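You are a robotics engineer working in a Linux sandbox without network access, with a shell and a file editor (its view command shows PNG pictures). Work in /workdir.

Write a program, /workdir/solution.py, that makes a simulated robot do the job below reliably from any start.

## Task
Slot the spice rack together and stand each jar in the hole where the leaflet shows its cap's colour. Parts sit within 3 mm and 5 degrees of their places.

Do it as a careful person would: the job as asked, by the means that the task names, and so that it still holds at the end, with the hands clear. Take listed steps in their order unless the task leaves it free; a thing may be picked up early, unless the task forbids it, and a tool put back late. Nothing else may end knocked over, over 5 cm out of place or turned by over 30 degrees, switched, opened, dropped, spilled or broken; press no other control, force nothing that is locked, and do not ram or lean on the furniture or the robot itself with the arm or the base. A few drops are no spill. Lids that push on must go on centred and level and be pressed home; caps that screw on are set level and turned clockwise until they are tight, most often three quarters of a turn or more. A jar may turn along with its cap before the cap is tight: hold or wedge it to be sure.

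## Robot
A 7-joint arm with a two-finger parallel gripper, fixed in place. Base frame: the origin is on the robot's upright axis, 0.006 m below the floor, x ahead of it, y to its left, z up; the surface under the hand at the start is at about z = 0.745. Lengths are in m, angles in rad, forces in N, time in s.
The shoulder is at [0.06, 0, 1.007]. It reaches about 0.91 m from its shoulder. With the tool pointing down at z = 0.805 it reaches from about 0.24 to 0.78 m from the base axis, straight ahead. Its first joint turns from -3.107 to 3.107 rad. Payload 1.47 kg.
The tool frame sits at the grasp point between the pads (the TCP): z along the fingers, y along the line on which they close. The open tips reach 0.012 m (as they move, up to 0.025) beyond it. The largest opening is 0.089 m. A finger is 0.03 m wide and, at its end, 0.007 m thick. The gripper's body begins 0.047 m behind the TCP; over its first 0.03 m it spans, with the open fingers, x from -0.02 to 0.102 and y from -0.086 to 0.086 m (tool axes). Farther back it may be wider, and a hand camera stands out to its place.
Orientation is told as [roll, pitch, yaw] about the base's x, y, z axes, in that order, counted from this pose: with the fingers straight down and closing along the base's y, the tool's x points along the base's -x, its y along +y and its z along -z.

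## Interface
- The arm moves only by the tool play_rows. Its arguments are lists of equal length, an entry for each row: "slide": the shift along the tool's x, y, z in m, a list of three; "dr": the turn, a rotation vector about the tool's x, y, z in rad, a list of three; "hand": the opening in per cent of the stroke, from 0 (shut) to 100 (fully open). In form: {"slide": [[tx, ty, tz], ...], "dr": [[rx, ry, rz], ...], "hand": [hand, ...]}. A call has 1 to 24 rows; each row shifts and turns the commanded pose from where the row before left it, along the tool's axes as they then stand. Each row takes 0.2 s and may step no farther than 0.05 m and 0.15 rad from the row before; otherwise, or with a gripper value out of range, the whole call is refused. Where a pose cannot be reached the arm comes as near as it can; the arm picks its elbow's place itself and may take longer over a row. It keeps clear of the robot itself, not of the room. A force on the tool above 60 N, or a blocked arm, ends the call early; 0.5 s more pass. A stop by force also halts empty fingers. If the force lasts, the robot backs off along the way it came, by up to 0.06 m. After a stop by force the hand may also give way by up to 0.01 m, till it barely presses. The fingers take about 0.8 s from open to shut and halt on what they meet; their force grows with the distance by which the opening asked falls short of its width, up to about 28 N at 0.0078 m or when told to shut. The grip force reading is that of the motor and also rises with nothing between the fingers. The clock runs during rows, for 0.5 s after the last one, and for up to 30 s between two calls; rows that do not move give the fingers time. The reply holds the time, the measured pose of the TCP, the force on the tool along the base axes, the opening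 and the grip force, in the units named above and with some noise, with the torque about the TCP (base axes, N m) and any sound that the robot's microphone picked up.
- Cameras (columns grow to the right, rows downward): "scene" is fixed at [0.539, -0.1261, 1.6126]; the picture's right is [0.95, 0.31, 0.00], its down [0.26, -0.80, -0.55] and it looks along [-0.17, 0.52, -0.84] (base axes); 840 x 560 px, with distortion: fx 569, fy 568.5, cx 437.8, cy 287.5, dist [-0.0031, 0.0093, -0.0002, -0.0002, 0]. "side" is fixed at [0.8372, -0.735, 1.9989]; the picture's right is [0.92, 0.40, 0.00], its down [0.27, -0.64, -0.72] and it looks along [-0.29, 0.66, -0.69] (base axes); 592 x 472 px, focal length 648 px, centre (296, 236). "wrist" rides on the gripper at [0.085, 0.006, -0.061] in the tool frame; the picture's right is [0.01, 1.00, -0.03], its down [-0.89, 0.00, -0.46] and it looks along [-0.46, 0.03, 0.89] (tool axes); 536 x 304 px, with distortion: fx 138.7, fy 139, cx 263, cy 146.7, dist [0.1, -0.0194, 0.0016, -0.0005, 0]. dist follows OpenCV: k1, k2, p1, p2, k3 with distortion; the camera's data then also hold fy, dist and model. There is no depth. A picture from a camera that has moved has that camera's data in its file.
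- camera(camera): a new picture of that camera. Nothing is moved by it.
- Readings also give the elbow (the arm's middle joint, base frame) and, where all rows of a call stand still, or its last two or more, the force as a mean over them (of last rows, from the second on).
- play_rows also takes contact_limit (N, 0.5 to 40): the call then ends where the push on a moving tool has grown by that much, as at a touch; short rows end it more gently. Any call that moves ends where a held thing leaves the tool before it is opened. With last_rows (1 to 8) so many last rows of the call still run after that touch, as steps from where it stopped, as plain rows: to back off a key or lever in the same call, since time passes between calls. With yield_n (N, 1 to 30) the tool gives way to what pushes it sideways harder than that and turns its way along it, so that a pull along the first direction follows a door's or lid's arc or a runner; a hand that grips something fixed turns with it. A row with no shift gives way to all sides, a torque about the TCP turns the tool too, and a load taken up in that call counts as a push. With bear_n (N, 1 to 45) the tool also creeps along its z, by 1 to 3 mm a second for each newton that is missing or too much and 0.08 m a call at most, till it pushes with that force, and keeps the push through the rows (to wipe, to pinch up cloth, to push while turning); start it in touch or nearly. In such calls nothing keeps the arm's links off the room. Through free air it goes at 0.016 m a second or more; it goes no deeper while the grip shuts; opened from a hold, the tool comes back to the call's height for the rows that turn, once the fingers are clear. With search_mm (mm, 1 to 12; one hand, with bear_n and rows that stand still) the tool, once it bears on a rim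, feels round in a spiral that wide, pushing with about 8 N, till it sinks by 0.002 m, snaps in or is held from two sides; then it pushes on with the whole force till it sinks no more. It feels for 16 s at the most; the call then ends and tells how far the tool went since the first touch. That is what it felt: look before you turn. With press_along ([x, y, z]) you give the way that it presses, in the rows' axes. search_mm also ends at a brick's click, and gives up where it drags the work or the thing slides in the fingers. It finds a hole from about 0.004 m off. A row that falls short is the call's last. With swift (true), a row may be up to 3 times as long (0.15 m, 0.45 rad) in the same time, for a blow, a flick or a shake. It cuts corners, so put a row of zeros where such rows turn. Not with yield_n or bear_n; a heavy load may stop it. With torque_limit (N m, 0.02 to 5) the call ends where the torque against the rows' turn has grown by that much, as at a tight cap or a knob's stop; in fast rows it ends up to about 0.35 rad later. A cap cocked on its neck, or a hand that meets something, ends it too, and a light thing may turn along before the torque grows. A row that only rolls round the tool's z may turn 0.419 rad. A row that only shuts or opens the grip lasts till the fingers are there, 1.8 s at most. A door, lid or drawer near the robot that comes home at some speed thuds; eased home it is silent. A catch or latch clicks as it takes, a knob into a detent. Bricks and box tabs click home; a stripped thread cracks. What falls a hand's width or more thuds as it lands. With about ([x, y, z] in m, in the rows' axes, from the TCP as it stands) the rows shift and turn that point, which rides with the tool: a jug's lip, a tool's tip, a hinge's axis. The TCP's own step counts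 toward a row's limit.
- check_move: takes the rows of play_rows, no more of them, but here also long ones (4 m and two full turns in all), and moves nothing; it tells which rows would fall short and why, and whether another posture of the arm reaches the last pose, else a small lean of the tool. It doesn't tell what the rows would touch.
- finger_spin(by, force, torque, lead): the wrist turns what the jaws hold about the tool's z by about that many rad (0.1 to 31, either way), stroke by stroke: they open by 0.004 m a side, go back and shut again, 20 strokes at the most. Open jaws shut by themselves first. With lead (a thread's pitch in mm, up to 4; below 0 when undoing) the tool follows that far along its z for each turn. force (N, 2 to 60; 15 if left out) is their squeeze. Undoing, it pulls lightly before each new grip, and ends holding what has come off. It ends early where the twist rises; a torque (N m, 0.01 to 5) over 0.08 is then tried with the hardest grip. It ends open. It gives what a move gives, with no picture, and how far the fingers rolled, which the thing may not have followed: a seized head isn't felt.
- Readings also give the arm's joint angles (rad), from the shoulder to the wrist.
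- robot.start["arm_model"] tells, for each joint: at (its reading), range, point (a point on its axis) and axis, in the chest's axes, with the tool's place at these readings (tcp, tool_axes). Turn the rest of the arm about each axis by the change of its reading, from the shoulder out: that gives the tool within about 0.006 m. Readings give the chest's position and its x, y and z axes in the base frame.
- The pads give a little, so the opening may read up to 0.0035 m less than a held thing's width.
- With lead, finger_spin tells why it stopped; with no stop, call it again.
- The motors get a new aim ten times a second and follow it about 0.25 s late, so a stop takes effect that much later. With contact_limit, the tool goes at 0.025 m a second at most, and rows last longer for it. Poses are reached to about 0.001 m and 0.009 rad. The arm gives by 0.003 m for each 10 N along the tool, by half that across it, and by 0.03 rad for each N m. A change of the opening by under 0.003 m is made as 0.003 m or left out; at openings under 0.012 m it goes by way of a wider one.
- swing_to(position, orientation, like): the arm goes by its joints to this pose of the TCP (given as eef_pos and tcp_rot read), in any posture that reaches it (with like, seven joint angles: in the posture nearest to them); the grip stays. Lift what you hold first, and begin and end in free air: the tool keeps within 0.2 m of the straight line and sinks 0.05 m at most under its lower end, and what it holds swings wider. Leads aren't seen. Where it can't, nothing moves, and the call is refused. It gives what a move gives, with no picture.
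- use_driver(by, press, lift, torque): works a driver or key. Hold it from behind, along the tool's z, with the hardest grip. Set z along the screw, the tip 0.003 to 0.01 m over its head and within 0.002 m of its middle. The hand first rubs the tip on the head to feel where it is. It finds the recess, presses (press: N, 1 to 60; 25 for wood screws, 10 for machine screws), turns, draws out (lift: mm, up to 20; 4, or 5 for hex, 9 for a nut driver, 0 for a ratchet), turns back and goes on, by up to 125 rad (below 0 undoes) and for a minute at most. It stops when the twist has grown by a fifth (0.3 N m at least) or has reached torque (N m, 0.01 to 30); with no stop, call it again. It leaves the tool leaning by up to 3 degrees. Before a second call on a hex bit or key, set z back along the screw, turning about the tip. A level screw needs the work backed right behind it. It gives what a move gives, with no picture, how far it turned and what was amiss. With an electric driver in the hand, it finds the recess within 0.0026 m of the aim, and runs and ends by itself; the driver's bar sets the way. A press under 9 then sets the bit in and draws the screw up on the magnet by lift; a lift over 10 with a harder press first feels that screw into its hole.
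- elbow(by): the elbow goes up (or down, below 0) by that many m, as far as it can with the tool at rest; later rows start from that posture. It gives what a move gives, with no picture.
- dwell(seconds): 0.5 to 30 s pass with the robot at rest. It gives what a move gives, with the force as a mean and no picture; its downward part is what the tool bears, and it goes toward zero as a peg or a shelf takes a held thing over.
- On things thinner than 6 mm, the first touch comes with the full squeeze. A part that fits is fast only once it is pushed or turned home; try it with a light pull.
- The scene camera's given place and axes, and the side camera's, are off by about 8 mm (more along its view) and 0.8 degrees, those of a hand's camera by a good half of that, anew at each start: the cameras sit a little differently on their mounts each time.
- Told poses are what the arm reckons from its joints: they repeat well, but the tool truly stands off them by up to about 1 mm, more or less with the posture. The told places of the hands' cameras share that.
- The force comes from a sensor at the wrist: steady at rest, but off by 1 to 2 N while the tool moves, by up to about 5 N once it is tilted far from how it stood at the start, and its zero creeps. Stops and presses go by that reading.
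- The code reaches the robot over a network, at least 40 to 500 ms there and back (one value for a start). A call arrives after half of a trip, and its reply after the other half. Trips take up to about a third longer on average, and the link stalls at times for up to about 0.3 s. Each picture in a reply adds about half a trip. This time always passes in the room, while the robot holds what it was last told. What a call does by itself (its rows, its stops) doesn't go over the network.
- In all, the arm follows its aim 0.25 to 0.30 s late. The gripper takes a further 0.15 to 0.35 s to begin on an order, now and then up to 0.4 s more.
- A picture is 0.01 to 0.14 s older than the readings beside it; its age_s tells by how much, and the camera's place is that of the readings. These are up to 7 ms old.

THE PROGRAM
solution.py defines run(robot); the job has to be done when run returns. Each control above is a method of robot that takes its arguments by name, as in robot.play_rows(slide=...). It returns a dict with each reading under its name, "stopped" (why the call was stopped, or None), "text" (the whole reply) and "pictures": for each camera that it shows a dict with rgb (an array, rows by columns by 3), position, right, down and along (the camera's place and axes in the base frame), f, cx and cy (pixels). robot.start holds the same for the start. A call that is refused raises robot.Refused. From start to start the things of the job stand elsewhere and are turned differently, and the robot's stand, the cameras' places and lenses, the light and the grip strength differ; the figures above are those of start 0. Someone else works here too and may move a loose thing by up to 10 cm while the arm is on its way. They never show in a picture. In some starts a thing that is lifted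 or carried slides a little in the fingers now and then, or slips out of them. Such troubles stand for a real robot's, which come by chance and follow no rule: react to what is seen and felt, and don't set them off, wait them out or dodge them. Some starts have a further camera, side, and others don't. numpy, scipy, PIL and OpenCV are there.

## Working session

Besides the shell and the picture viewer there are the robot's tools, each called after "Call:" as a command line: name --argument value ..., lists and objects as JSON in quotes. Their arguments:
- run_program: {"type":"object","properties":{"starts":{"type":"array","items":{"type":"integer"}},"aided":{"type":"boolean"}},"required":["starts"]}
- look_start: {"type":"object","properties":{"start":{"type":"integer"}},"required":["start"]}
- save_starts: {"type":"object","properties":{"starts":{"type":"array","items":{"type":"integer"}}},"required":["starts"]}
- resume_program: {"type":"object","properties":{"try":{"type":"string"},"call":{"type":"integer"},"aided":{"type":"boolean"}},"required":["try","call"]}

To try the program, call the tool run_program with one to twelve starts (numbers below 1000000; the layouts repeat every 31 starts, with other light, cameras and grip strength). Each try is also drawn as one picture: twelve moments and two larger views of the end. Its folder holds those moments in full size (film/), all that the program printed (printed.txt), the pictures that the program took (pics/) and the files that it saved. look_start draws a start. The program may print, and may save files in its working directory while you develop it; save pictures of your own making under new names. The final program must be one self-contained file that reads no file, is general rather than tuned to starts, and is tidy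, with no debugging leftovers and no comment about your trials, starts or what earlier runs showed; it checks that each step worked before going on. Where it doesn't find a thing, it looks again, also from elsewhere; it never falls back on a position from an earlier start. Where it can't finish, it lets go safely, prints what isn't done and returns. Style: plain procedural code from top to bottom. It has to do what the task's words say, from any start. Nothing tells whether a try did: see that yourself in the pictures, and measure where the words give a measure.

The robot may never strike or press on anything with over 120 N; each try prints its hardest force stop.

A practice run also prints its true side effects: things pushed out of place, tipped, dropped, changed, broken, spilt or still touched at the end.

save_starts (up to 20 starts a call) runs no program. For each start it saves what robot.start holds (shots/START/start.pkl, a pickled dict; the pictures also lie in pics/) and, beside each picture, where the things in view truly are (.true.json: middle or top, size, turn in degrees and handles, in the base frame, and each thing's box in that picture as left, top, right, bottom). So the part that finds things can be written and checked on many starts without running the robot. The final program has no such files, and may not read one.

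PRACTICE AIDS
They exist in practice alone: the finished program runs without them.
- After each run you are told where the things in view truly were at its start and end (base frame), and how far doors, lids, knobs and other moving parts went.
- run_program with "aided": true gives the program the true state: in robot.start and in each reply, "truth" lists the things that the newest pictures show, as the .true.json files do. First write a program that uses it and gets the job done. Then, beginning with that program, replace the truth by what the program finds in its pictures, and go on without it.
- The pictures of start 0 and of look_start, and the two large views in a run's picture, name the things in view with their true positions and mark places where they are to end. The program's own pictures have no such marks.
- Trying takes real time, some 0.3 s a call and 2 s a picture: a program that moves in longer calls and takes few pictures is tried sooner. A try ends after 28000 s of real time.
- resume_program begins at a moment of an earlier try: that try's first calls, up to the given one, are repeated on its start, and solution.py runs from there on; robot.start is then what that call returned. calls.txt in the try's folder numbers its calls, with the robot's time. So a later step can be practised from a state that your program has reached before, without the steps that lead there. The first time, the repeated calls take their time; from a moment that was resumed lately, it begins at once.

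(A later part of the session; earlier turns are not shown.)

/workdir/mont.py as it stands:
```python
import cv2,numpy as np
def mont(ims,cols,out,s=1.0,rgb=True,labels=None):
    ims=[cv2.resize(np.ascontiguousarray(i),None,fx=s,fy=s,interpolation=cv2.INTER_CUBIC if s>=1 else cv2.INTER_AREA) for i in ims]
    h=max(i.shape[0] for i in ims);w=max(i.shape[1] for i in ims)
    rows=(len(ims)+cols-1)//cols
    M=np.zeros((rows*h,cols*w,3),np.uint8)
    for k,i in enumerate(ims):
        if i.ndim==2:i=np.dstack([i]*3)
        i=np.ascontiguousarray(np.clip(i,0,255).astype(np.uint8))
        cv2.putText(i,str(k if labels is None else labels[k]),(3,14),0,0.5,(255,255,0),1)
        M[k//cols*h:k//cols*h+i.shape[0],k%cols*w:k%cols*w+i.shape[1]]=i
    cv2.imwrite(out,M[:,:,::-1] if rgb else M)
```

```bash
cd /workdir && ls && wc -l src/*.py harness.py && cat build.sh harness.py dev.py
```

```text
ba.py
build.sh
cal0.pkl
cal1.0.pkl
cal2.2.pkl
crop.py
dev.py
exp
harness.py
meas.py
mont.py
o1.txt
pics
runs
shots
solution.py
src
start0
t_cal.py
t_dim.py
t_grip.py
t_grip2.py
t_leaf.py
t_search.py
t_view.py
t_x.py
v
  260 src/a_shapes.py
  296 src/b_vision.py
  245 src/c_search.py
  276 src/d_motion.py
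  369 src/e_task.py
   51 harness.py
 1497 total
#!/bin/bash
# build.sh final | build.sh dev [LAST] [TRY STEP]
cd /workdir
if [ "$1" = final ]; then cat src/*.py | grep -v '^ *trace(' > solution.py
else
cat src/*.py harness.py > solution.py
echo "LAST = ${2:-99}" >> solution.py
if [ -n "$3" ]; then echo "RESUME = ('$3', $4)" >> solution.py
python3 -c "import pickle;print('resume at call',pickle.load(open('runs/$3/step%02d.pkl'%$4,'rb'))[1])"
else echo "RESUME = None" >> solution.py; fi
fi
python3 -c "import solution"; rm -rf __pycache__


# ---- development harness
import pickle as _pk, os as _os, time as _tm
np.set_printoptions(suppress=True, linewidth=200, precision=3)
_D = dict(calls=0, shots=0, step=0, t0=_tm.time(), log=None)
def trace(*a):
    if a[0] == 'match' and a[1] == 'foot': return
    if _D['log'] is None: _D['log'] = open('trace.txt', 'w')
    print('[%d]' % _D['calls'], *a, file=_D['log'], flush=True)
class _Rb:
    def __init__(s, r): s.r = r; s.start = r.start; s.Refused = r.Refused
    def __getattr__(s, n):
        def f(**k):
            _D['calls'] += 1
            r = getattr(s.r, n)(**k)
            if r.get('truth'): _D['truth'] = r['truth']
            for line in r['text'].split('\n'):
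                if 'sound' in line or 'heard' in line: trace('SOUND', line[:150])
            if r.get('stopped') and 'as much as was asked' not in r['stopped']: trace('STOPPED', r['stopped'][:200])
            return r
        return f
def _slim(w):
    d = {k: v for k, v in w.items() if k not in ('robot', 'survey')}
    d['now'] = {k: v for k, v in w['now'].items() if k != 'pictures'}
    return d
_make_shot = make_shot
def make_shot(w, name, picture):
    _pk.dump((dict(_slim(w), truth=_D.get('truth')), name, picture), open('shot%03d.pkl' % _D['calls'], 'wb'))
    s = _make_shot(w, name, picture); s['file'] = _os.path.abspath('shot%03d.pkl' % _D['calls'])
    return s
_do_step = do_step
def do_step(w, *a):
    _D['step'] += 1
    if _D['step'] < _D.get('first', 0) or _D['step'] > LAST + 1: return True
    _pk.dump((_slim(w), _D['calls'], [s['file'] for s in w['survey']]), open('step%02d.pkl' % _D['step'], 'wb'))
    if _D['step'] > LAST: return True
    trace('STEP', _D['step'], a[0], 'real %.0f cpu %.0f sim %.0f' % (_tm.time() - _D['t0'], _tm.process_time(), w['now']['time']), w['now']['joint angles'])
    return _do_step(w, *a)
_run = run
def run(robot):
    global new_world, survey
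    rb = _Rb(robot)
    if RESUME:
        w, _D['calls'], files = _pk.load(open('/workdir/runs/%s/step%02d.pkl' % RESUME, 'rb'))
        w['robot'] = rb; _D['first'] = RESUME[1]
        w['survey'] = [dict(_make_shot(*_pk.load(open(f, 'rb'))), file=f) for f in files]
        new_world = lambda r: w
        survey = lambda w: None
    _run(rb)
    trace('END', 'real %.0f cpu %.0f' % (_tm.time() - _D['t0'], _tm.process_time()))
import pickle,json,glob,time,sys
for f in sorted(glob.glob('/workdir/src/*.py')): exec(compile(open(f).read(),f,'exec'))
from mont import mont
np.set_printoptions(suppress=True,linewidth=170,precision=3)
KIND={'spice rack foot':'foot','stepped side':'side','jar holder':'holder','riser board':'riser','step shelf':'shelf'}
class Rb: pass
def true_pose(t):
    k=KIND.get(t['name'],'jar');Z=turn([0,0,t['yaw']*DEG])
    R=Z
    if k=='side':R=Z@turn([0,0,np.pi/2])@ON_EDGE
    if k=='riser' or (k=='jar' and t['tilt']>45):R=Z@ON_EDGE
    return k,frame(t['centre'],R)
def world(st):
    rb=Rb();rb.start=st
    return dict(robot=rb,now=st,held=None,mm=MM,things=[],mount=dict(scene=np.eye(4),wrist=np.eye(4)),middle=np.array([0.4,0.38,0.74]),table=0.74,leaflet=None)
def load(n,run='005',truth=True):
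    st,L=pickle.load(open(f'/workdir/runs/{run}_start{n}/log.pkl','rb'))
    w=world(st)
    T=list(st['truth'])
    for l in L:
        for t in l['truth'] or []:
            if 'jar' in t['name'] and t['name'] not in [u['name'] for u in T]: T.append(t)
    w['middle']=np.array(T[0]['centre'])
    w['table']=T[0]['foot_top_z'][0]
    if truth:
        w['things']=[dict(zip(('kind','pose'),true_pose(t)),name=t['name']) for t in T]
        w['mm']=T[0]['size'][0]/270
    shots=[]
    for l in L:
        w['now']=l['now'];shots.append(make_shot(w,l['name'],l['pic']))
    return w,shots,T
def draw(w,shot,things=None,s=2,box=None):
    im=np.clip(shot['image']*170,0,255).astype(np.uint8)
    im=cv2.resize(im,None,fx=s,fy=s,interpolation=cv2.INTER_CUBIC)
    for t in things or w['things']:
        if t['pose'] is None: continue
        e=visible_edges(w,shot,t)
        if len(e[0])<3:continue
        P,r,m,q=measure_edges(w,shot,t,e,0.001)
        for uv,mi,qi in zip(project(w,shot,P),m,q):
            cv2.circle(im,tuple(np.round((uv+0.5)*s-0.5).astype(int)),1,(0,255,0) if abs(mi)<1 and qi>0.3 else (255,0,0),-1)
    if box: im=im[int(box[1]*s):int(box[3]*s),int(box[0]*s):int(box[2]*s)]
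    return im

def trace(*a): print(*a)
NAMES=dict(paprika='red',chilli='orange',turmeric='yellow',basil='green',ginger='teal',salt='blue',sumac='purple',garlic='pink',cumin='brown',pepper='black')
def kit():
    return [dict(kind=k,tone=t,name=k,pose=None) for k,t in [('foot','dark wood'),('holder','light wood'),('holder','light wood'),('riser','light wood'),('side','light wood'),('side','light wood'),('shelf','dark wood')]]+[dict(kind='jar',tone=c,name=c,pose=None) for c in CAPS]
def compare(w,T):
    s=''
    for t in w['things']:
        if t['pose'] is None: s+=' %s:NONE'%t['name'];continue
        c=[true_pose(u)[1] for u in T if true_pose(u)[0]==t['kind'] and (t['kind']!='jar' or NAMES[u['name'].split()[0]]==t['tone'])]
        if not c: s+=' %s:?'%t['name'];continue
        p=min(c,key=lambda p:apart(p,t['pose']));ax=2 if t['kind']=='jar' else 0
        d=p[:3,ax]@t['pose'][:3,ax]
        if t['kind'] in('holder','shelf','riser'):d=abs(d)
        s+=' %s:%.1f/%.0f'%(t['name'][:3],apart(p,t['pose'])*1000,np.arccos(np.clip(d,-1,1))/DEG)
    return s
```

```bash
cd /workdir && cat src/a_shapes.py
```

```text
import cv2
import numpy as np
from scipy import ndimage
from scipy.optimize import linear_sum_assignment
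from scipy.spatial.transform import Rotation

MM = 0.001
DEG = np.pi / 180
UP = np.array([0.0, 0.0, 1.0])


# ---------------------------------------------------------------- frames

def turn(vector):
    """Rotation matrix of a rotation vector."""
    return cv2.Rodrigues(np.asarray(vector, float))[0]


def rotvec(matrix):
    return Rotation.from_matrix(matrix[:3, :3]).as_rotvec()


def frame(place=(0, 0, 0), axes=np.eye(3)):
    pose = np.eye(4)
    pose[:3, :3] = axes
    pose[:3, 3] = place
    return pose


def inverse(pose):
    return frame(-pose[:3, :3].T @ pose[:3, 3], pose[:3, :3].T)


def outward(pose, points):
    """Points given in a frame, told in its parent frame."""
    return np.asarray(points) @ pose[:3, :3].T + pose[:3, 3]


def inward(pose, points):
    """Points given in the parent frame, told in the frame."""
    return (np.asarray(points) - pose[:3, 3]) @ pose[:3, :3]


def shifted(pose, by):
    return frame(pose[:3, 3] + by, pose[:3, :3])


def turned(pose, vector, about):
    """The pose after a turn about a point; both are given in its parent frame."""
    rotation = turn(vector)
    return frame(about + rotation @ (pose[:3, 3] - about), rotation @ pose[:3, :3])


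def unit(vectors):
    return vectors / (np.linalg.norm(vectors, axis=-1, keepdims=True) + 1e-12)


def wrap(angle):
    return (angle + np.pi) % (2 * np.pi) - np.pi


def bearing(vector):
    return np.arctan2(vector[1], vector[0])


def apart(pose, other):
    return np.linalg.norm(pose[:3, 3] - other[:3, 3])


# ---------------------------------------------------------------- shapes
# Every thing is a flat outline (its x and y) with a thickness (its z). Measures are
# nominal millimetres; the true size of the kit is measured as one common scale.

FLAT = np.eye(3)
ON_EDGE = turn([np.pi / 2, 0, 0])
FACE_DOWN = turn([np.pi, 0, 0])
HALF_TURN = frame(axes=turn(np.pi * UP))

BOARD = 6.0
FOOT_HEIGHT = 18.0
SLOT_DEPTH = 11.7
SIDE_X = 121.85
RISER_Y = 16.5
RISER_HEIGHT = 61.4
ROW_Y = 35.7
HOLE_PITCH = 45.0
FRONT_SHOULDER = 39.8
SHELF_SHOULDER = 61.5
BACK_SHOULDER = 91.8
SIDE_HEIGHT = 106.8
TAB = 15.0
JAR_RADIUS = 18.7
JAR_HEIGHT = 85.2
CAP_RADIUS = 18.2
CAP_HEIGHT = 18.3
TRAY = 8.0
BATTEN = 8.0
HOLES = [(i * HOLE_PITCH, y) for y in (ROW_Y, -ROW_Y) for i in range(-2, 3)]

# The leaflet leans back on a stand. Its plan shows the rack from above, with a dot for each cap.
LEANING = turn([60 * DEG, 0, 0])
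PLAN_HEIGHT = 45.0
PLAN_SCALE = 0.49
PLAN_TO_MIDDLE = np.array([-100.0, 105.0, 0.0])
DOTS = np.array(HOLES) * PLAN_SCALE


def oblong(x, y, length, width):
    return np.array([[-1, -1], [1, -1], [1, 1], [-1, 1]]) * [length / 2, width / 2] + [x, y]


def circle(x, y, radius):
    angles = np.arange(32) * np.pi / 16
    return np.c_[x + radius * np.cos(angles), y + radius * np.sin(angles)]


def side_outline():
    marks = [60, ROW_Y + 20, ROW_Y + 10, ROW_Y - 10, ROW_Y - 20, 9, 10 - ROW_Y, -10 - ROW_Y, -60]
    heights = [SHELF_SHOULDER, BACK_SHOULDER, SIDE_HEIGHT, BACK_SHOULDER, SHELF_SHOULDER,
               FRONT_SHOULDER, FRONT_SHOULDER + TAB, FRONT_SHOULDER]
    corners = [(-60, 0), (60, 0)] + [(x, height) for i, height in enumerate(heights) for x in marks[i:i + 2]]
    return np.array(corners, float) - [0, SIDE_HEIGHT / 2]


def make_shape(outline, holes, thickness):
    """Points along the rims with their outward normals, and a map of the distance to the outline."""
    rim, normals = [], []
    for loop in [outline] + [hole[::-1] for hole in holes]:
        for a, b in zip(loop, np.roll(loop, -1, 0)):
            count = max(1, int(np.linalg.norm(b - a) / 4))
            rim += [a + (b - a) * (i + 0.5) / count for i in range(count)]
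            normals += [unit(np.array([b[1] - a[1], a[0] - b[0]]))] * count
    half = np.r_[np.abs(outline).max(0), thickness / 2]
    corner = half[:2] + 30
    solid = np.zeros((int(corner[1] * 8), int(corner[0] * 8)), np.uint8)
    for loop, value in [(outline, 1)] + [(hole, 0) for hole in holes]:
        cv2.fillPoly(solid, [np.round((loop + corner) * 4).astype(np.int32)], value)
    field = (ndimage.distance_transform_edt(1 - solid) - ndimage.distance_transform_edt(solid)) / 4
    inner = np.argwhere(field[::24, ::24] < -2)[:, ::-1] * 6.0 - corner
    return dict(rim=np.array(rim), normals=np.array(normals), half=half, corner=corner,
                field=field.astype(np.float32), inner=inner)


SHAPES = {
    "foot": make_shape(oblong(0, 0, 270, 140), [oblong(-SIDE_X, 0, 7, 121), oblong(SIDE_X, 0, 7, 121),
                                                oblong(0, RISER_Y, 221, 7)], FOOT_HEIGHT),
    "side": make_shape(side_outline(), [], BOARD),
    "riser": make_shape(oblong(0, 0, 220, RISER_HEIGHT), [], BOARD),
    "shelf": make_shape(oblong(0, 0, 270, 54), [oblong(-SIDE_X, 0, 7, 41), oblong(SIDE_X, 0, 7, 41)], BOARD),
    "holder": make_shape(oblong(0, 0, 270, 54), [oblong(-SIDE_X, 0, 7, 21), oblong(SIDE_X, 0, 7, 21)]
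                         + [circle(i * HOLE_PITCH, 0, 20) for i in range(-2, 3)], BOARD),
    "jar": make_shape(circle(0, 0, JAR_RADIUS), [], JAR_HEIGHT),
    "plan": make_shape(oblong(0, 0, 270, 140) * PLAN_SCALE, [circle(*dot, 18 * PLAN_SCALE) for dot in DOTS], 0.1),
    "leaflet": make_shape(oblong(0, 0, 460, 330), [], 4),
}


def shape_distance(shape, points):
    """Signed distance of points from a shape, both in the shape's own millimetres."""
    cells = (points[..., :2] + shape["corner"]) * 4
    near = np.clip(cells, 0, np.array(shape["field"].shape[::-1]) - 1)
    index = (near + 0.5).astype(int)
    across = shape["field"][index[..., 1], index[..., 0]] + np.linalg.norm(cells - near, axis=-1) / 4
    along = np.abs(points[..., 2]) - shape["half"][2]
    return np.hypot(np.maximum(across, 0), np.maximum(along, 0)) + np.minimum(np.maximum(across, along), 0)


def distance_to(w, thing, points):
    """Signed distance in metres of points in the base frame from a thing."""
    return shape_distance(SHAPES[thing["kind"]], inward(thing["pose"], points) / w["mm"]) * w["mm"]


def surface_points(w, kind):
    """Points all over a thing's skin, in metres in its own frame."""
    shape = SHAPES[kind]
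    half = shape["half"][2]
    layers = [(shape["rim"], z) for z in np.linspace(-half, half, 2 + int(half / 6))]
    layers += [(shape["inner"][::3], z) for z in (-half, half)]
    return np.vstack([np.c_[points, np.full(len(points), z)] for points, z in layers]) * w["mm"]


# ---------------------------------------------------------------- the robot's body

SHOULDER = np.array([0.06, 0.0, 1.007])
UPPER_ARM = 0.2977
FOREARM = 0.3512
WRIST_OFFSET = 0.076
HAND_LENGTH = 0.247
WIDEST = 0.089
CAMERA_IN_TOOL = np.array([0.089, 0.0, -0.063])


def tool_pose(reading):
    axes = Rotation.from_euler("xyz", reading["tcp_rot"]).as_matrix() @ np.diag([-1.0, 1.0, -1.0])
    return frame(reading["eef_pos"], axes)


def tip_reach(opening):
    """How far the fingertips stand beyond the TCP at an opening."""
    return np.sqrt(0.055 ** 2 - (opening / 2 - 0.009) ** 2) - 0.030


def hand_boxes(opening):
    """The gripper with its linkage and camera as boxes: (pose in the tool frame, half sizes)."""
    pivot = np.array([35.0, -91.0])
    joint = np.array([opening / MM / 2 + 26, tip_reach(opening) / MM - 61])
    along = unit(joint - pivot)
    elbow = pivot + 48 * along + 18 * np.array([along[1], -along[0]])
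    links = [(joint + [-22.5, 61], joint + [-22.5, 21], 15.5, 3.5),
             (joint + [-16, 53], joint + [-16, 19], 8, 3),
             (joint + [-17, 17], joint + [14, -14], 8, 6),
             (joint + [-15, 15] + 5 * along, [20, -76], 14, 6),
             (elbow, pivot, 6.5, 6.5)]
    boxes = [([0, 0, -65], [0, 0, 0], [22, 48, 18]),
             ([0, 0, -120], [0, 0, 0], [35, 49, 37]),
             ([-46, 0, -100], [0, 0, 0], [12, 17, 21]),
             ([96, 0, -73], [0, -0.53, 0], [15, 17, 16]),
             ([60, 0, -105], [0, 1.0, 0], [6, 9, 34])]
    for a, b, width, thickness in links:
        for way in (-1, 1):
            start, end = np.r_[0, way * a[0], a[1]], np.r_[0, way * b[0], b[1]]
            lean = np.arctan2(start[1] - end[1], end[2] - start[2])
            boxes.append(((start + end) / 2, [lean, 0, 0], [width, thickness, np.linalg.norm(end - start) / 2]))
    return [(frame(np.array(middle) * MM, turn(lean)), np.array(half) * MM) for middle, lean, half in boxes]


def hand_points(opening, spacing=0.007):
    """Points all over the gripper's skin, in the tool frame."""
    clouds = []
    for pose, half in hand_boxes(opening):
        step = spacing * (2 if pose[2, 3] < -0.09 else 1)
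        lines = [np.linspace(-1, 1, 2 + int(2 * h / step)) for h in half]
        grid = np.stack(np.meshgrid(*lines), -1).reshape(-1, 3)
        clouds.append(outward(pose, grid[np.abs(grid).max(1) == 1] * half))
    return np.vstack(clouds)


def wrist_place(tool, elbow):
    top = outward(tool, -HAND_LENGTH * UP)
    return top + WRIST_OFFSET * unit(tool[:3, :3] @ (inward(tool, elbow) * [1, 1, 0]))


def elbow_place(tool):
    """Where the raised elbow stands for a tool pose; None if the arm cannot take that pose with ease."""
    elbow = SHOULDER + UPPER_ARM * UP
    for _ in range(4):
        wrist = wrist_place(tool, elbow)
        stretch, way = np.linalg.norm(wrist - SHOULDER), unit(wrist - SHOULDER)
        along = np.clip((stretch ** 2 + UPPER_ARM ** 2 - FOREARM ** 2) / (2 * stretch), -UPPER_ARM, UPPER_ARM)
        elbow = SHOULDER + along * way + np.sqrt(UPPER_ARM ** 2 - along ** 2) * unit(UP - way[2] * way)
    wrist_bent = np.linalg.norm(inward(tool, elbow)[:2]) > WRIST_OFFSET + 0.03
    return elbow if wrist_bent and 0.17 < stretch < UPPER_ARM + FOREARM - 0.006 else None


def arm_balls(tool, elbow):
    """Centres and radii of balls that cover the arm from its base to its flange."""
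    wrist, flange = wrist_place(tool, elbow), outward(tool, -0.18 * UP)
    chain = [SHOULDER - 0.25 * UP, SHOULDER, np.array(elbow), wrist, outward(tool, -HAND_LENGTH * UP), flange]
    centres = np.vstack([np.linspace(a, b, 2 + int(np.linalg.norm(b - a) / 0.04)) for a, b in zip(chain, chain[1:])])
    return centres, np.minimum(0.045 + 0.14 * np.linalg.norm(centres - flange, axis=1), 0.1)
```

```bash
cd /workdir && cat src/d_motion.py
```

```text
# ---------------------------------------------------------------- moving the arm

AIM_SLACK = np.array([0.6 * MM] * 3 + [0.3 * DEG] * 3)


def facing(heading, pitch=0.0):
    """Tool axes with the fingers down and the camera's side to a heading; the pitch leans the fingers that way."""
    return turn(heading * UP) @ FACE_DOWN @ turn([0, pitch, 0])


def to_polar(pose):
    """A tool pose as azimuth, radius and height about the shoulder, heading against that azimuth, and lean."""
    axes, out = pose[:3, :3] @ FACE_DOWN, pose[:3, 3] - SHOULDER
    heading = np.arctan2(axes[1, 0] - axes[0, 1], axes[0, 0] + axes[1, 1])
    return np.r_[bearing(out), np.hypot(out[0], out[1]), pose[2, 3], wrap(heading - bearing(out)),
                 rotvec(turn(-heading * UP) @ axes)]


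def from_polar(azimuth, radius, height, heading, *lean):
    place = np.r_[SHOULDER[:2] + radius * np.array([np.cos(azimuth), np.sin(azimuth)]), height]
    return frame(place, turn((azimuth + heading) * UP) @ turn(lean or (0, 0, 0)) @ FACE_DOWN)


def arc(start, end):
    """Poses from one to another round the shoulder, which keeps the wrist within its range."""
    a, b = to_polar(start), to_polar(end)
    way = b - a
    length = np.linalg.norm([way[0] * max(a[1], b[1]), way[1], way[2]])
    angle = abs(way[0] + way[3]) + np.linalg.norm(way[4:])
    return [from_polar(*polar) for polar in np.linspace(a, b, 2 + int(max(length / 0.04, angle / 0.14)))[1:]]


def straight(start, end, stride=0.03):
    """Poses from one to another along a straight line."""
    swing, shift = rotvec(end @ inverse(start)), end[:3, 3] - start[:3, 3]
    shares = np.linspace(0, 1, 2 + int(max(np.linalg.norm(shift), 0.25 * np.linalg.norm(swing)) / stride))[1:]
    return [frame(start[:3, 3] + share * shift, turn(share * swing) @ start[:3, :3]) for share in shares]


def note_reply(w, reply, aim):
    """Keep the readings and the commanded pose, and notice a load that is gone."""
    w["now"], tool = reply, tool_pose(reply)
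    ahead = np.clip(np.r_[aim[:3, 3] - tool[:3, 3], rotvec(aim @ inverse(tool))], -AIM_SLACK, AIM_SLACK)
    w["aim"] = frame(tool[:3, 3] + ahead[:3], turn(ahead[3:]) @ tool[:3, :3])
    if w["held"] is not None:
        w["held"]["pose"] = tool @ w["grip"]
        if reply["gripper_width"] < 1.5 * MM:
            lost, w["held"] = w["held"], None
            raise RuntimeError(f"the {lost['name']} has slipped out of the fingers")


def play(w, poses, **options):
    """Run the tool through poses and let it settle. Gives False if the robot stopped on the way."""
    poses = poses + poses[-1:] * 2
    for first in range(0, len(poses), 24):
        rows = poses[first:first + 24]
        steps = [inverse(a) @ b for a, b in zip([w["aim"]] + rows, rows)]
        reply = w["robot"].play_rows(slide=[step[:3, 3].tolist() for step in steps],
                                     dr=[rotvec(step).tolist() for step in steps],
                                     hand=[100 * float(w["opening"] / WIDEST)] * len(rows), **options)
        note_reply(w, reply, rows[-1])
        if reply["stopped"] or apart(w["aim"], rows[-1]) > 0.01:
            return False
    return True


def move(w, poses):
    if not play(w, poses):
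        raise RuntimeError(f"the arm did not get where it was sent ({w['now']['stopped'] or 'out of reach'})")


def creep(w, goal, push):
    """Go slowly towards a pose. Gives False if something pushes back with that many newtons first."""
    return play(w, straight(w["aim"], goal, 0.004), contact_limit=push)


def rise(w, height):
    move(w, straight(w["aim"], shifted(w["aim"], height * UP), 0.015))


def set_jaws(w, opening):
    w["opening"] = min(opening, WIDEST)
    play(w, [w["aim"]])


def obstacles(w, but=None):
    return [thing for thing in w["things"] + [w["leaflet"]]
            if thing["pose"] is not None and thing is not w["held"] and thing is not but]


def room(w, things, points, radii=0.0):
    """The least distance of points, or of balls round them, from things; no more than 5 cm is told."""
    low, high = points.min(0), points.max(0)
    gaps = [0.05]
    for thing in things:
        place, size = thing["pose"][:3, 3], np.abs(thing["pose"][:3, :3]) @ SHAPES[thing["kind"]]["half"] * w["mm"]
        if np.all(np.abs(np.clip(place, low, high) - place) < size + np.max(radii) + 0.05):
            gaps.append(np.min(distance_to(w, thing, points) - radii))
    return min(gaps)


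def arm_fits(w, things, tool):
    """Whether the arm reaches a tool pose with its links well clear of the table and of things."""
    elbow = elbow_place(tool)
    if elbow is None:
        return False
    centres, radii = arm_balls(tool, elbow)
    over_table = np.hypot(*(centres - SHOULDER).T[:2]) > 0.15
    return room(w, things, centres, radii) > 0.005 and np.all((centres[:, 2] - radii)[over_table] > w["table"] + 0.02)


def over_jars(w):
    """A height that clears a jar wherever it may have been put."""
    return w["table"] + (TRAY + JAR_HEIGHT) * w["mm"] + 0.015


def travel(w, goal):
    """Go to a tool pose: up, across at the least height that clears everything, and down."""
    things, body = obstacles(w), hand_points(w["now"]["gripper_width"], 0.012)
    if w["held"] is not None:
        body = np.vstack([body, outward(w["grip"], surface_points(w, w["held"]["kind"]))])
    start = w["aim"]
    for height in max(start[2, 3], goal[2, 3]) + np.arange(0, 0.3, 0.01):
        first, last = [shifted(pose, (height - pose[2, 3]) * UP) for pose in (start, goal)]
        across = arc(first, last)
        if all(outward(pose, body)[:, 2].min() > over_jars(w) and room(w, things, outward(pose, body)) > 0.018
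               and (elbow_place(pose) is None or arm_fits(w, things, pose)) for pose in [first] + across):
            move(w, straight(start, first) + [first] + across + [last] + straight(last, goal))
            return
    raise RuntimeError("there is no free way for the arm")


def ease_elbow(w):
    """Go to a pose that leaves the table in view, and bring the elbow back over the forearm."""
    azimuth = to_polar(w["aim"])[0]
    travel(w, from_polar(azimuth, 0.33, 1.08, 0))
    if abs(w["now"]["joint angles"][2]) > 0.3:
        reply = w["robot"].swing_to(position=w["now"]["eef_pos"], orientation=w["now"]["tcp_rot"],
                                    like=[azimuth, -0.5, 0, 2.2, 0, 1.4, 0])
        note_reply(w, reply, tool_pose(reply))


# ---------------------------------------------------------------- looking

ROUND_THE_FOOT = [(2.3, 0, 0.24), (1.5, 0.45, 0.26), (1.2, -0.1, 0.23), (0, 0.3, 0.26),
                  (0, -0.1, 0.23), (-1.2, -0.1, 0.23), (-1.5, 0.45, 0.26), (-2.3, 0, 0.24)]
OVER_THE_TABLE = [(0.27, -0.1, 0), (0.25, 0.08, 0), (0, -0.14, 0), (-0.28, -0.06, 0)]


def look(w, cameras=CAMERAS):
    return [make_shot(w, name, w["robot"].camera(camera=name)["pictures"][name]) for name in cameras]


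def look_at(w, point, heading, pitch, height, cameras=("wrist",)):
    """Take pictures with the hand's camera aimed at a point from a height, or from as near there as the arm gets."""
    axes = facing(bearing(point - SHOULDER) + heading, pitch)
    sight = axes @ w["sight"]
    polar = to_polar(frame(point + sight * height / sight[2] - axes @ CAMERA_IN_TOOL, axes))
    polar[1] = max(polar[1], 0.33)
    hand = hand_points(WIDEST, 0.012)
    while polar[1] > 0.34 and (elbow_place(from_polar(*polar + [0, 0.01, 0.04, 0, 0, 0, 0])) is None
                               or room(w, obstacles(w), outward(from_polar(*polar), hand)) < 0.025):
        polar += [0, -0.01, 0.003, 0, 0, 0, 0]
    if w["held"] is None:
        w["opening"] = WIDEST
    travel(w, from_polar(*polar))
    return look(w, cameras)


def find_foot(w):
    """Find the rack's foot roughly, first from the fixed camera, then from the hand's."""
    shot = make_shot(w, "scene", w["robot"].start["pictures"]["scene"])
    w["middle"] = view_middle(w, shot)
    for heading in (None, 0.0, 1.2, -1.2):
        if heading is None:
            ease_elbow(w)
        for shot in look(w, ["scene"]) if heading is None else look_at(w, w["middle"], heading, 0.3, 0.42, CAMERAS):
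            spot = spot_foot(w, shot)
            if spot:
                w["middle"] = spot[0][:3, 3]
                return
    raise RuntimeError("the rack's foot is not to be seen")


def survey(w):
    """Look at the table from all round: fit the cameras, find all things and read the leaflet."""
    for thing in w["things"]:
        thing["pose"] = None
    find_foot(w)
    shots = look(w, ["scene"])
    for heading, pitch, height in ROUND_THE_FOOT:
        shots += look_at(w, w["middle"], heading, pitch, height)
    if not calibrate(w, shots):
        raise RuntimeError("the pictures of the rack's foot do not agree")
    for point in outward(w["foot"]["pose"], OVER_THE_TABLE):
        shots += look_at(w, point, 0, 0.25, 0.32)
    search(w, shots, w["things"], w["middle"], 0.45)
    fit(w, shots, [([thing], RESTING) for thing in obstacles(w, w["leaflet"])], (2, 1.5, 1, 1), CAMERAS, True)
    w["table"] = w["foot"]["pose"][2, 3] - FOOT_HEIGHT / 2 * w["mm"]
    w["survey"], w["order"] = shots, read_leaflet(w, shots)
    if w["order"] is None:
        raise RuntimeError("the leaflet's plan cannot be read")
    w["outline"] = cv2.convexHull(np.array([thing["pose"][:2, 3] for thing in obstacles(w)], np.float32))


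def rack(w):
    """The foot and the boards that have been slotted into it."""
    return [thing for thing in w["things"] if thing["home"] is not None and thing["kind"] != "jar"]


def loose(w):
    return [thing for thing in w["things"] if thing["home"] is None and thing is not w["held"]]


def refit(w, shots, things, stiffness, guesses=(), reaches=(6, 4, 2, 1)):
    """Fit a rigid group anew, from where it is and from further guesses of its first thing's pose.

    Gives False, and leaves the group as it was, if the pictures do not bear it out.
    """
    before = [thing["pose"] for thing in things]
    best, best_poses = 0.8, before
    for guess in [before[0], *guesses]:
        for thing, pose in zip(things, before):
            thing["pose"] = guess @ inverse(before[0]) @ pose
        fit(w, shots, [(things, stiffness)], reaches)
        found = np.average([merit(w, shots, thing) / ENOUGH[thing["kind"]] for thing in things],
                           weights=[thing["shown"] + 1 for thing in things])
        trace("refit", things[0]["name"], round(found, 2), [thing["shown"] for thing in things], np.round((inverse(before[0]) @ things[0]["pose"])[:3, 3] / MM, 1), np.round(rotvec(inverse(before[0]) @ things[0]["pose"]) / DEG, 1)) if guess is before[0] or found > best + 0.1 else 0
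        if found > best + 0.1:
            best, best_poses = found, [thing["pose"] for thing in things]
    for thing, pose in zip(things, best_poses):
        thing["pose"] = frame(pose[:3, 3], turn(rotvec(pose)))
    return best_poses is not before


def is_gone(w, shots, thing):
    """Whether pictures that show a thing's place plainly do not show the thing there."""
    pose = thing["pose"]
    fit(w, shots, [([thing], leeway([0.3] * 3, [0.1] * 3))], (2, 1.5))
    found, thing["pose"] = merit(w, shots, thing), pose
    trace("gone?", thing["name"], round(found, 2), thing["shown"]) if found < 0.3 and thing["shown"] > 40 else 0
    return thing["shown"] > 50 and found < 0.4 * ENOUGH[thing["kind"]]


def follow_rack(w, shots):
    """Measure where the rack now stands; the jars in it go along. Gives False if it is not seen."""
    foot, before = w["foot"], w["foot"]["pose"]
    if not refit(w, shots, rack(w), LEVEL) or foot["support"] < 0.65:
        guesses = likely_poses(w, shots, foot, FLAT, before[:3, 3], 0.13)[:6]
        if not refit(w, shots, rack(w), LEVEL, [pose @ twin for pose in guesses for twin in (np.eye(4), HALF_TURN)]):
            return False
    for jar in w["things"]:
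        if jar["kind"] == "jar" and jar["home"] is not None:
            jar["pose"] = foot["pose"] @ inverse(before) @ jar["pose"]
    return True


def look_round(w, point):
    """Look at a point from several sides and find anew every loose thing that is not where it was."""
    ease_elbow(w)
    shots = look(w, ["scene"])
    point = np.r_[point[:2], w["table"]]
    tours = [[(point, heading, pitch, 0.3) for heading, pitch in [(-1.5, 0), (0, 0.1), (0, 0.5), (1.5, 0)]],
             [(spot, 0, 0.25, 0.34) for spot in outward(w["foot"]["pose"], OVER_THE_TABLE)]]
    for tour in tours:
        for view in tour:
            shots += look_at(w, *view)
        follow_rack(w, shots)
        for thing in loose(w):
            if thing["pose"] is not None and not refit(w, shots, [thing], RESTING) and thing["shown"] > 60:
                thing["pose"] = None
        search(w, shots, [thing for thing in loose(w) if thing["pose"] is None], w["middle"], 0.5)
        if all(thing["pose"] is not None for thing in loose(w)):
            return
```

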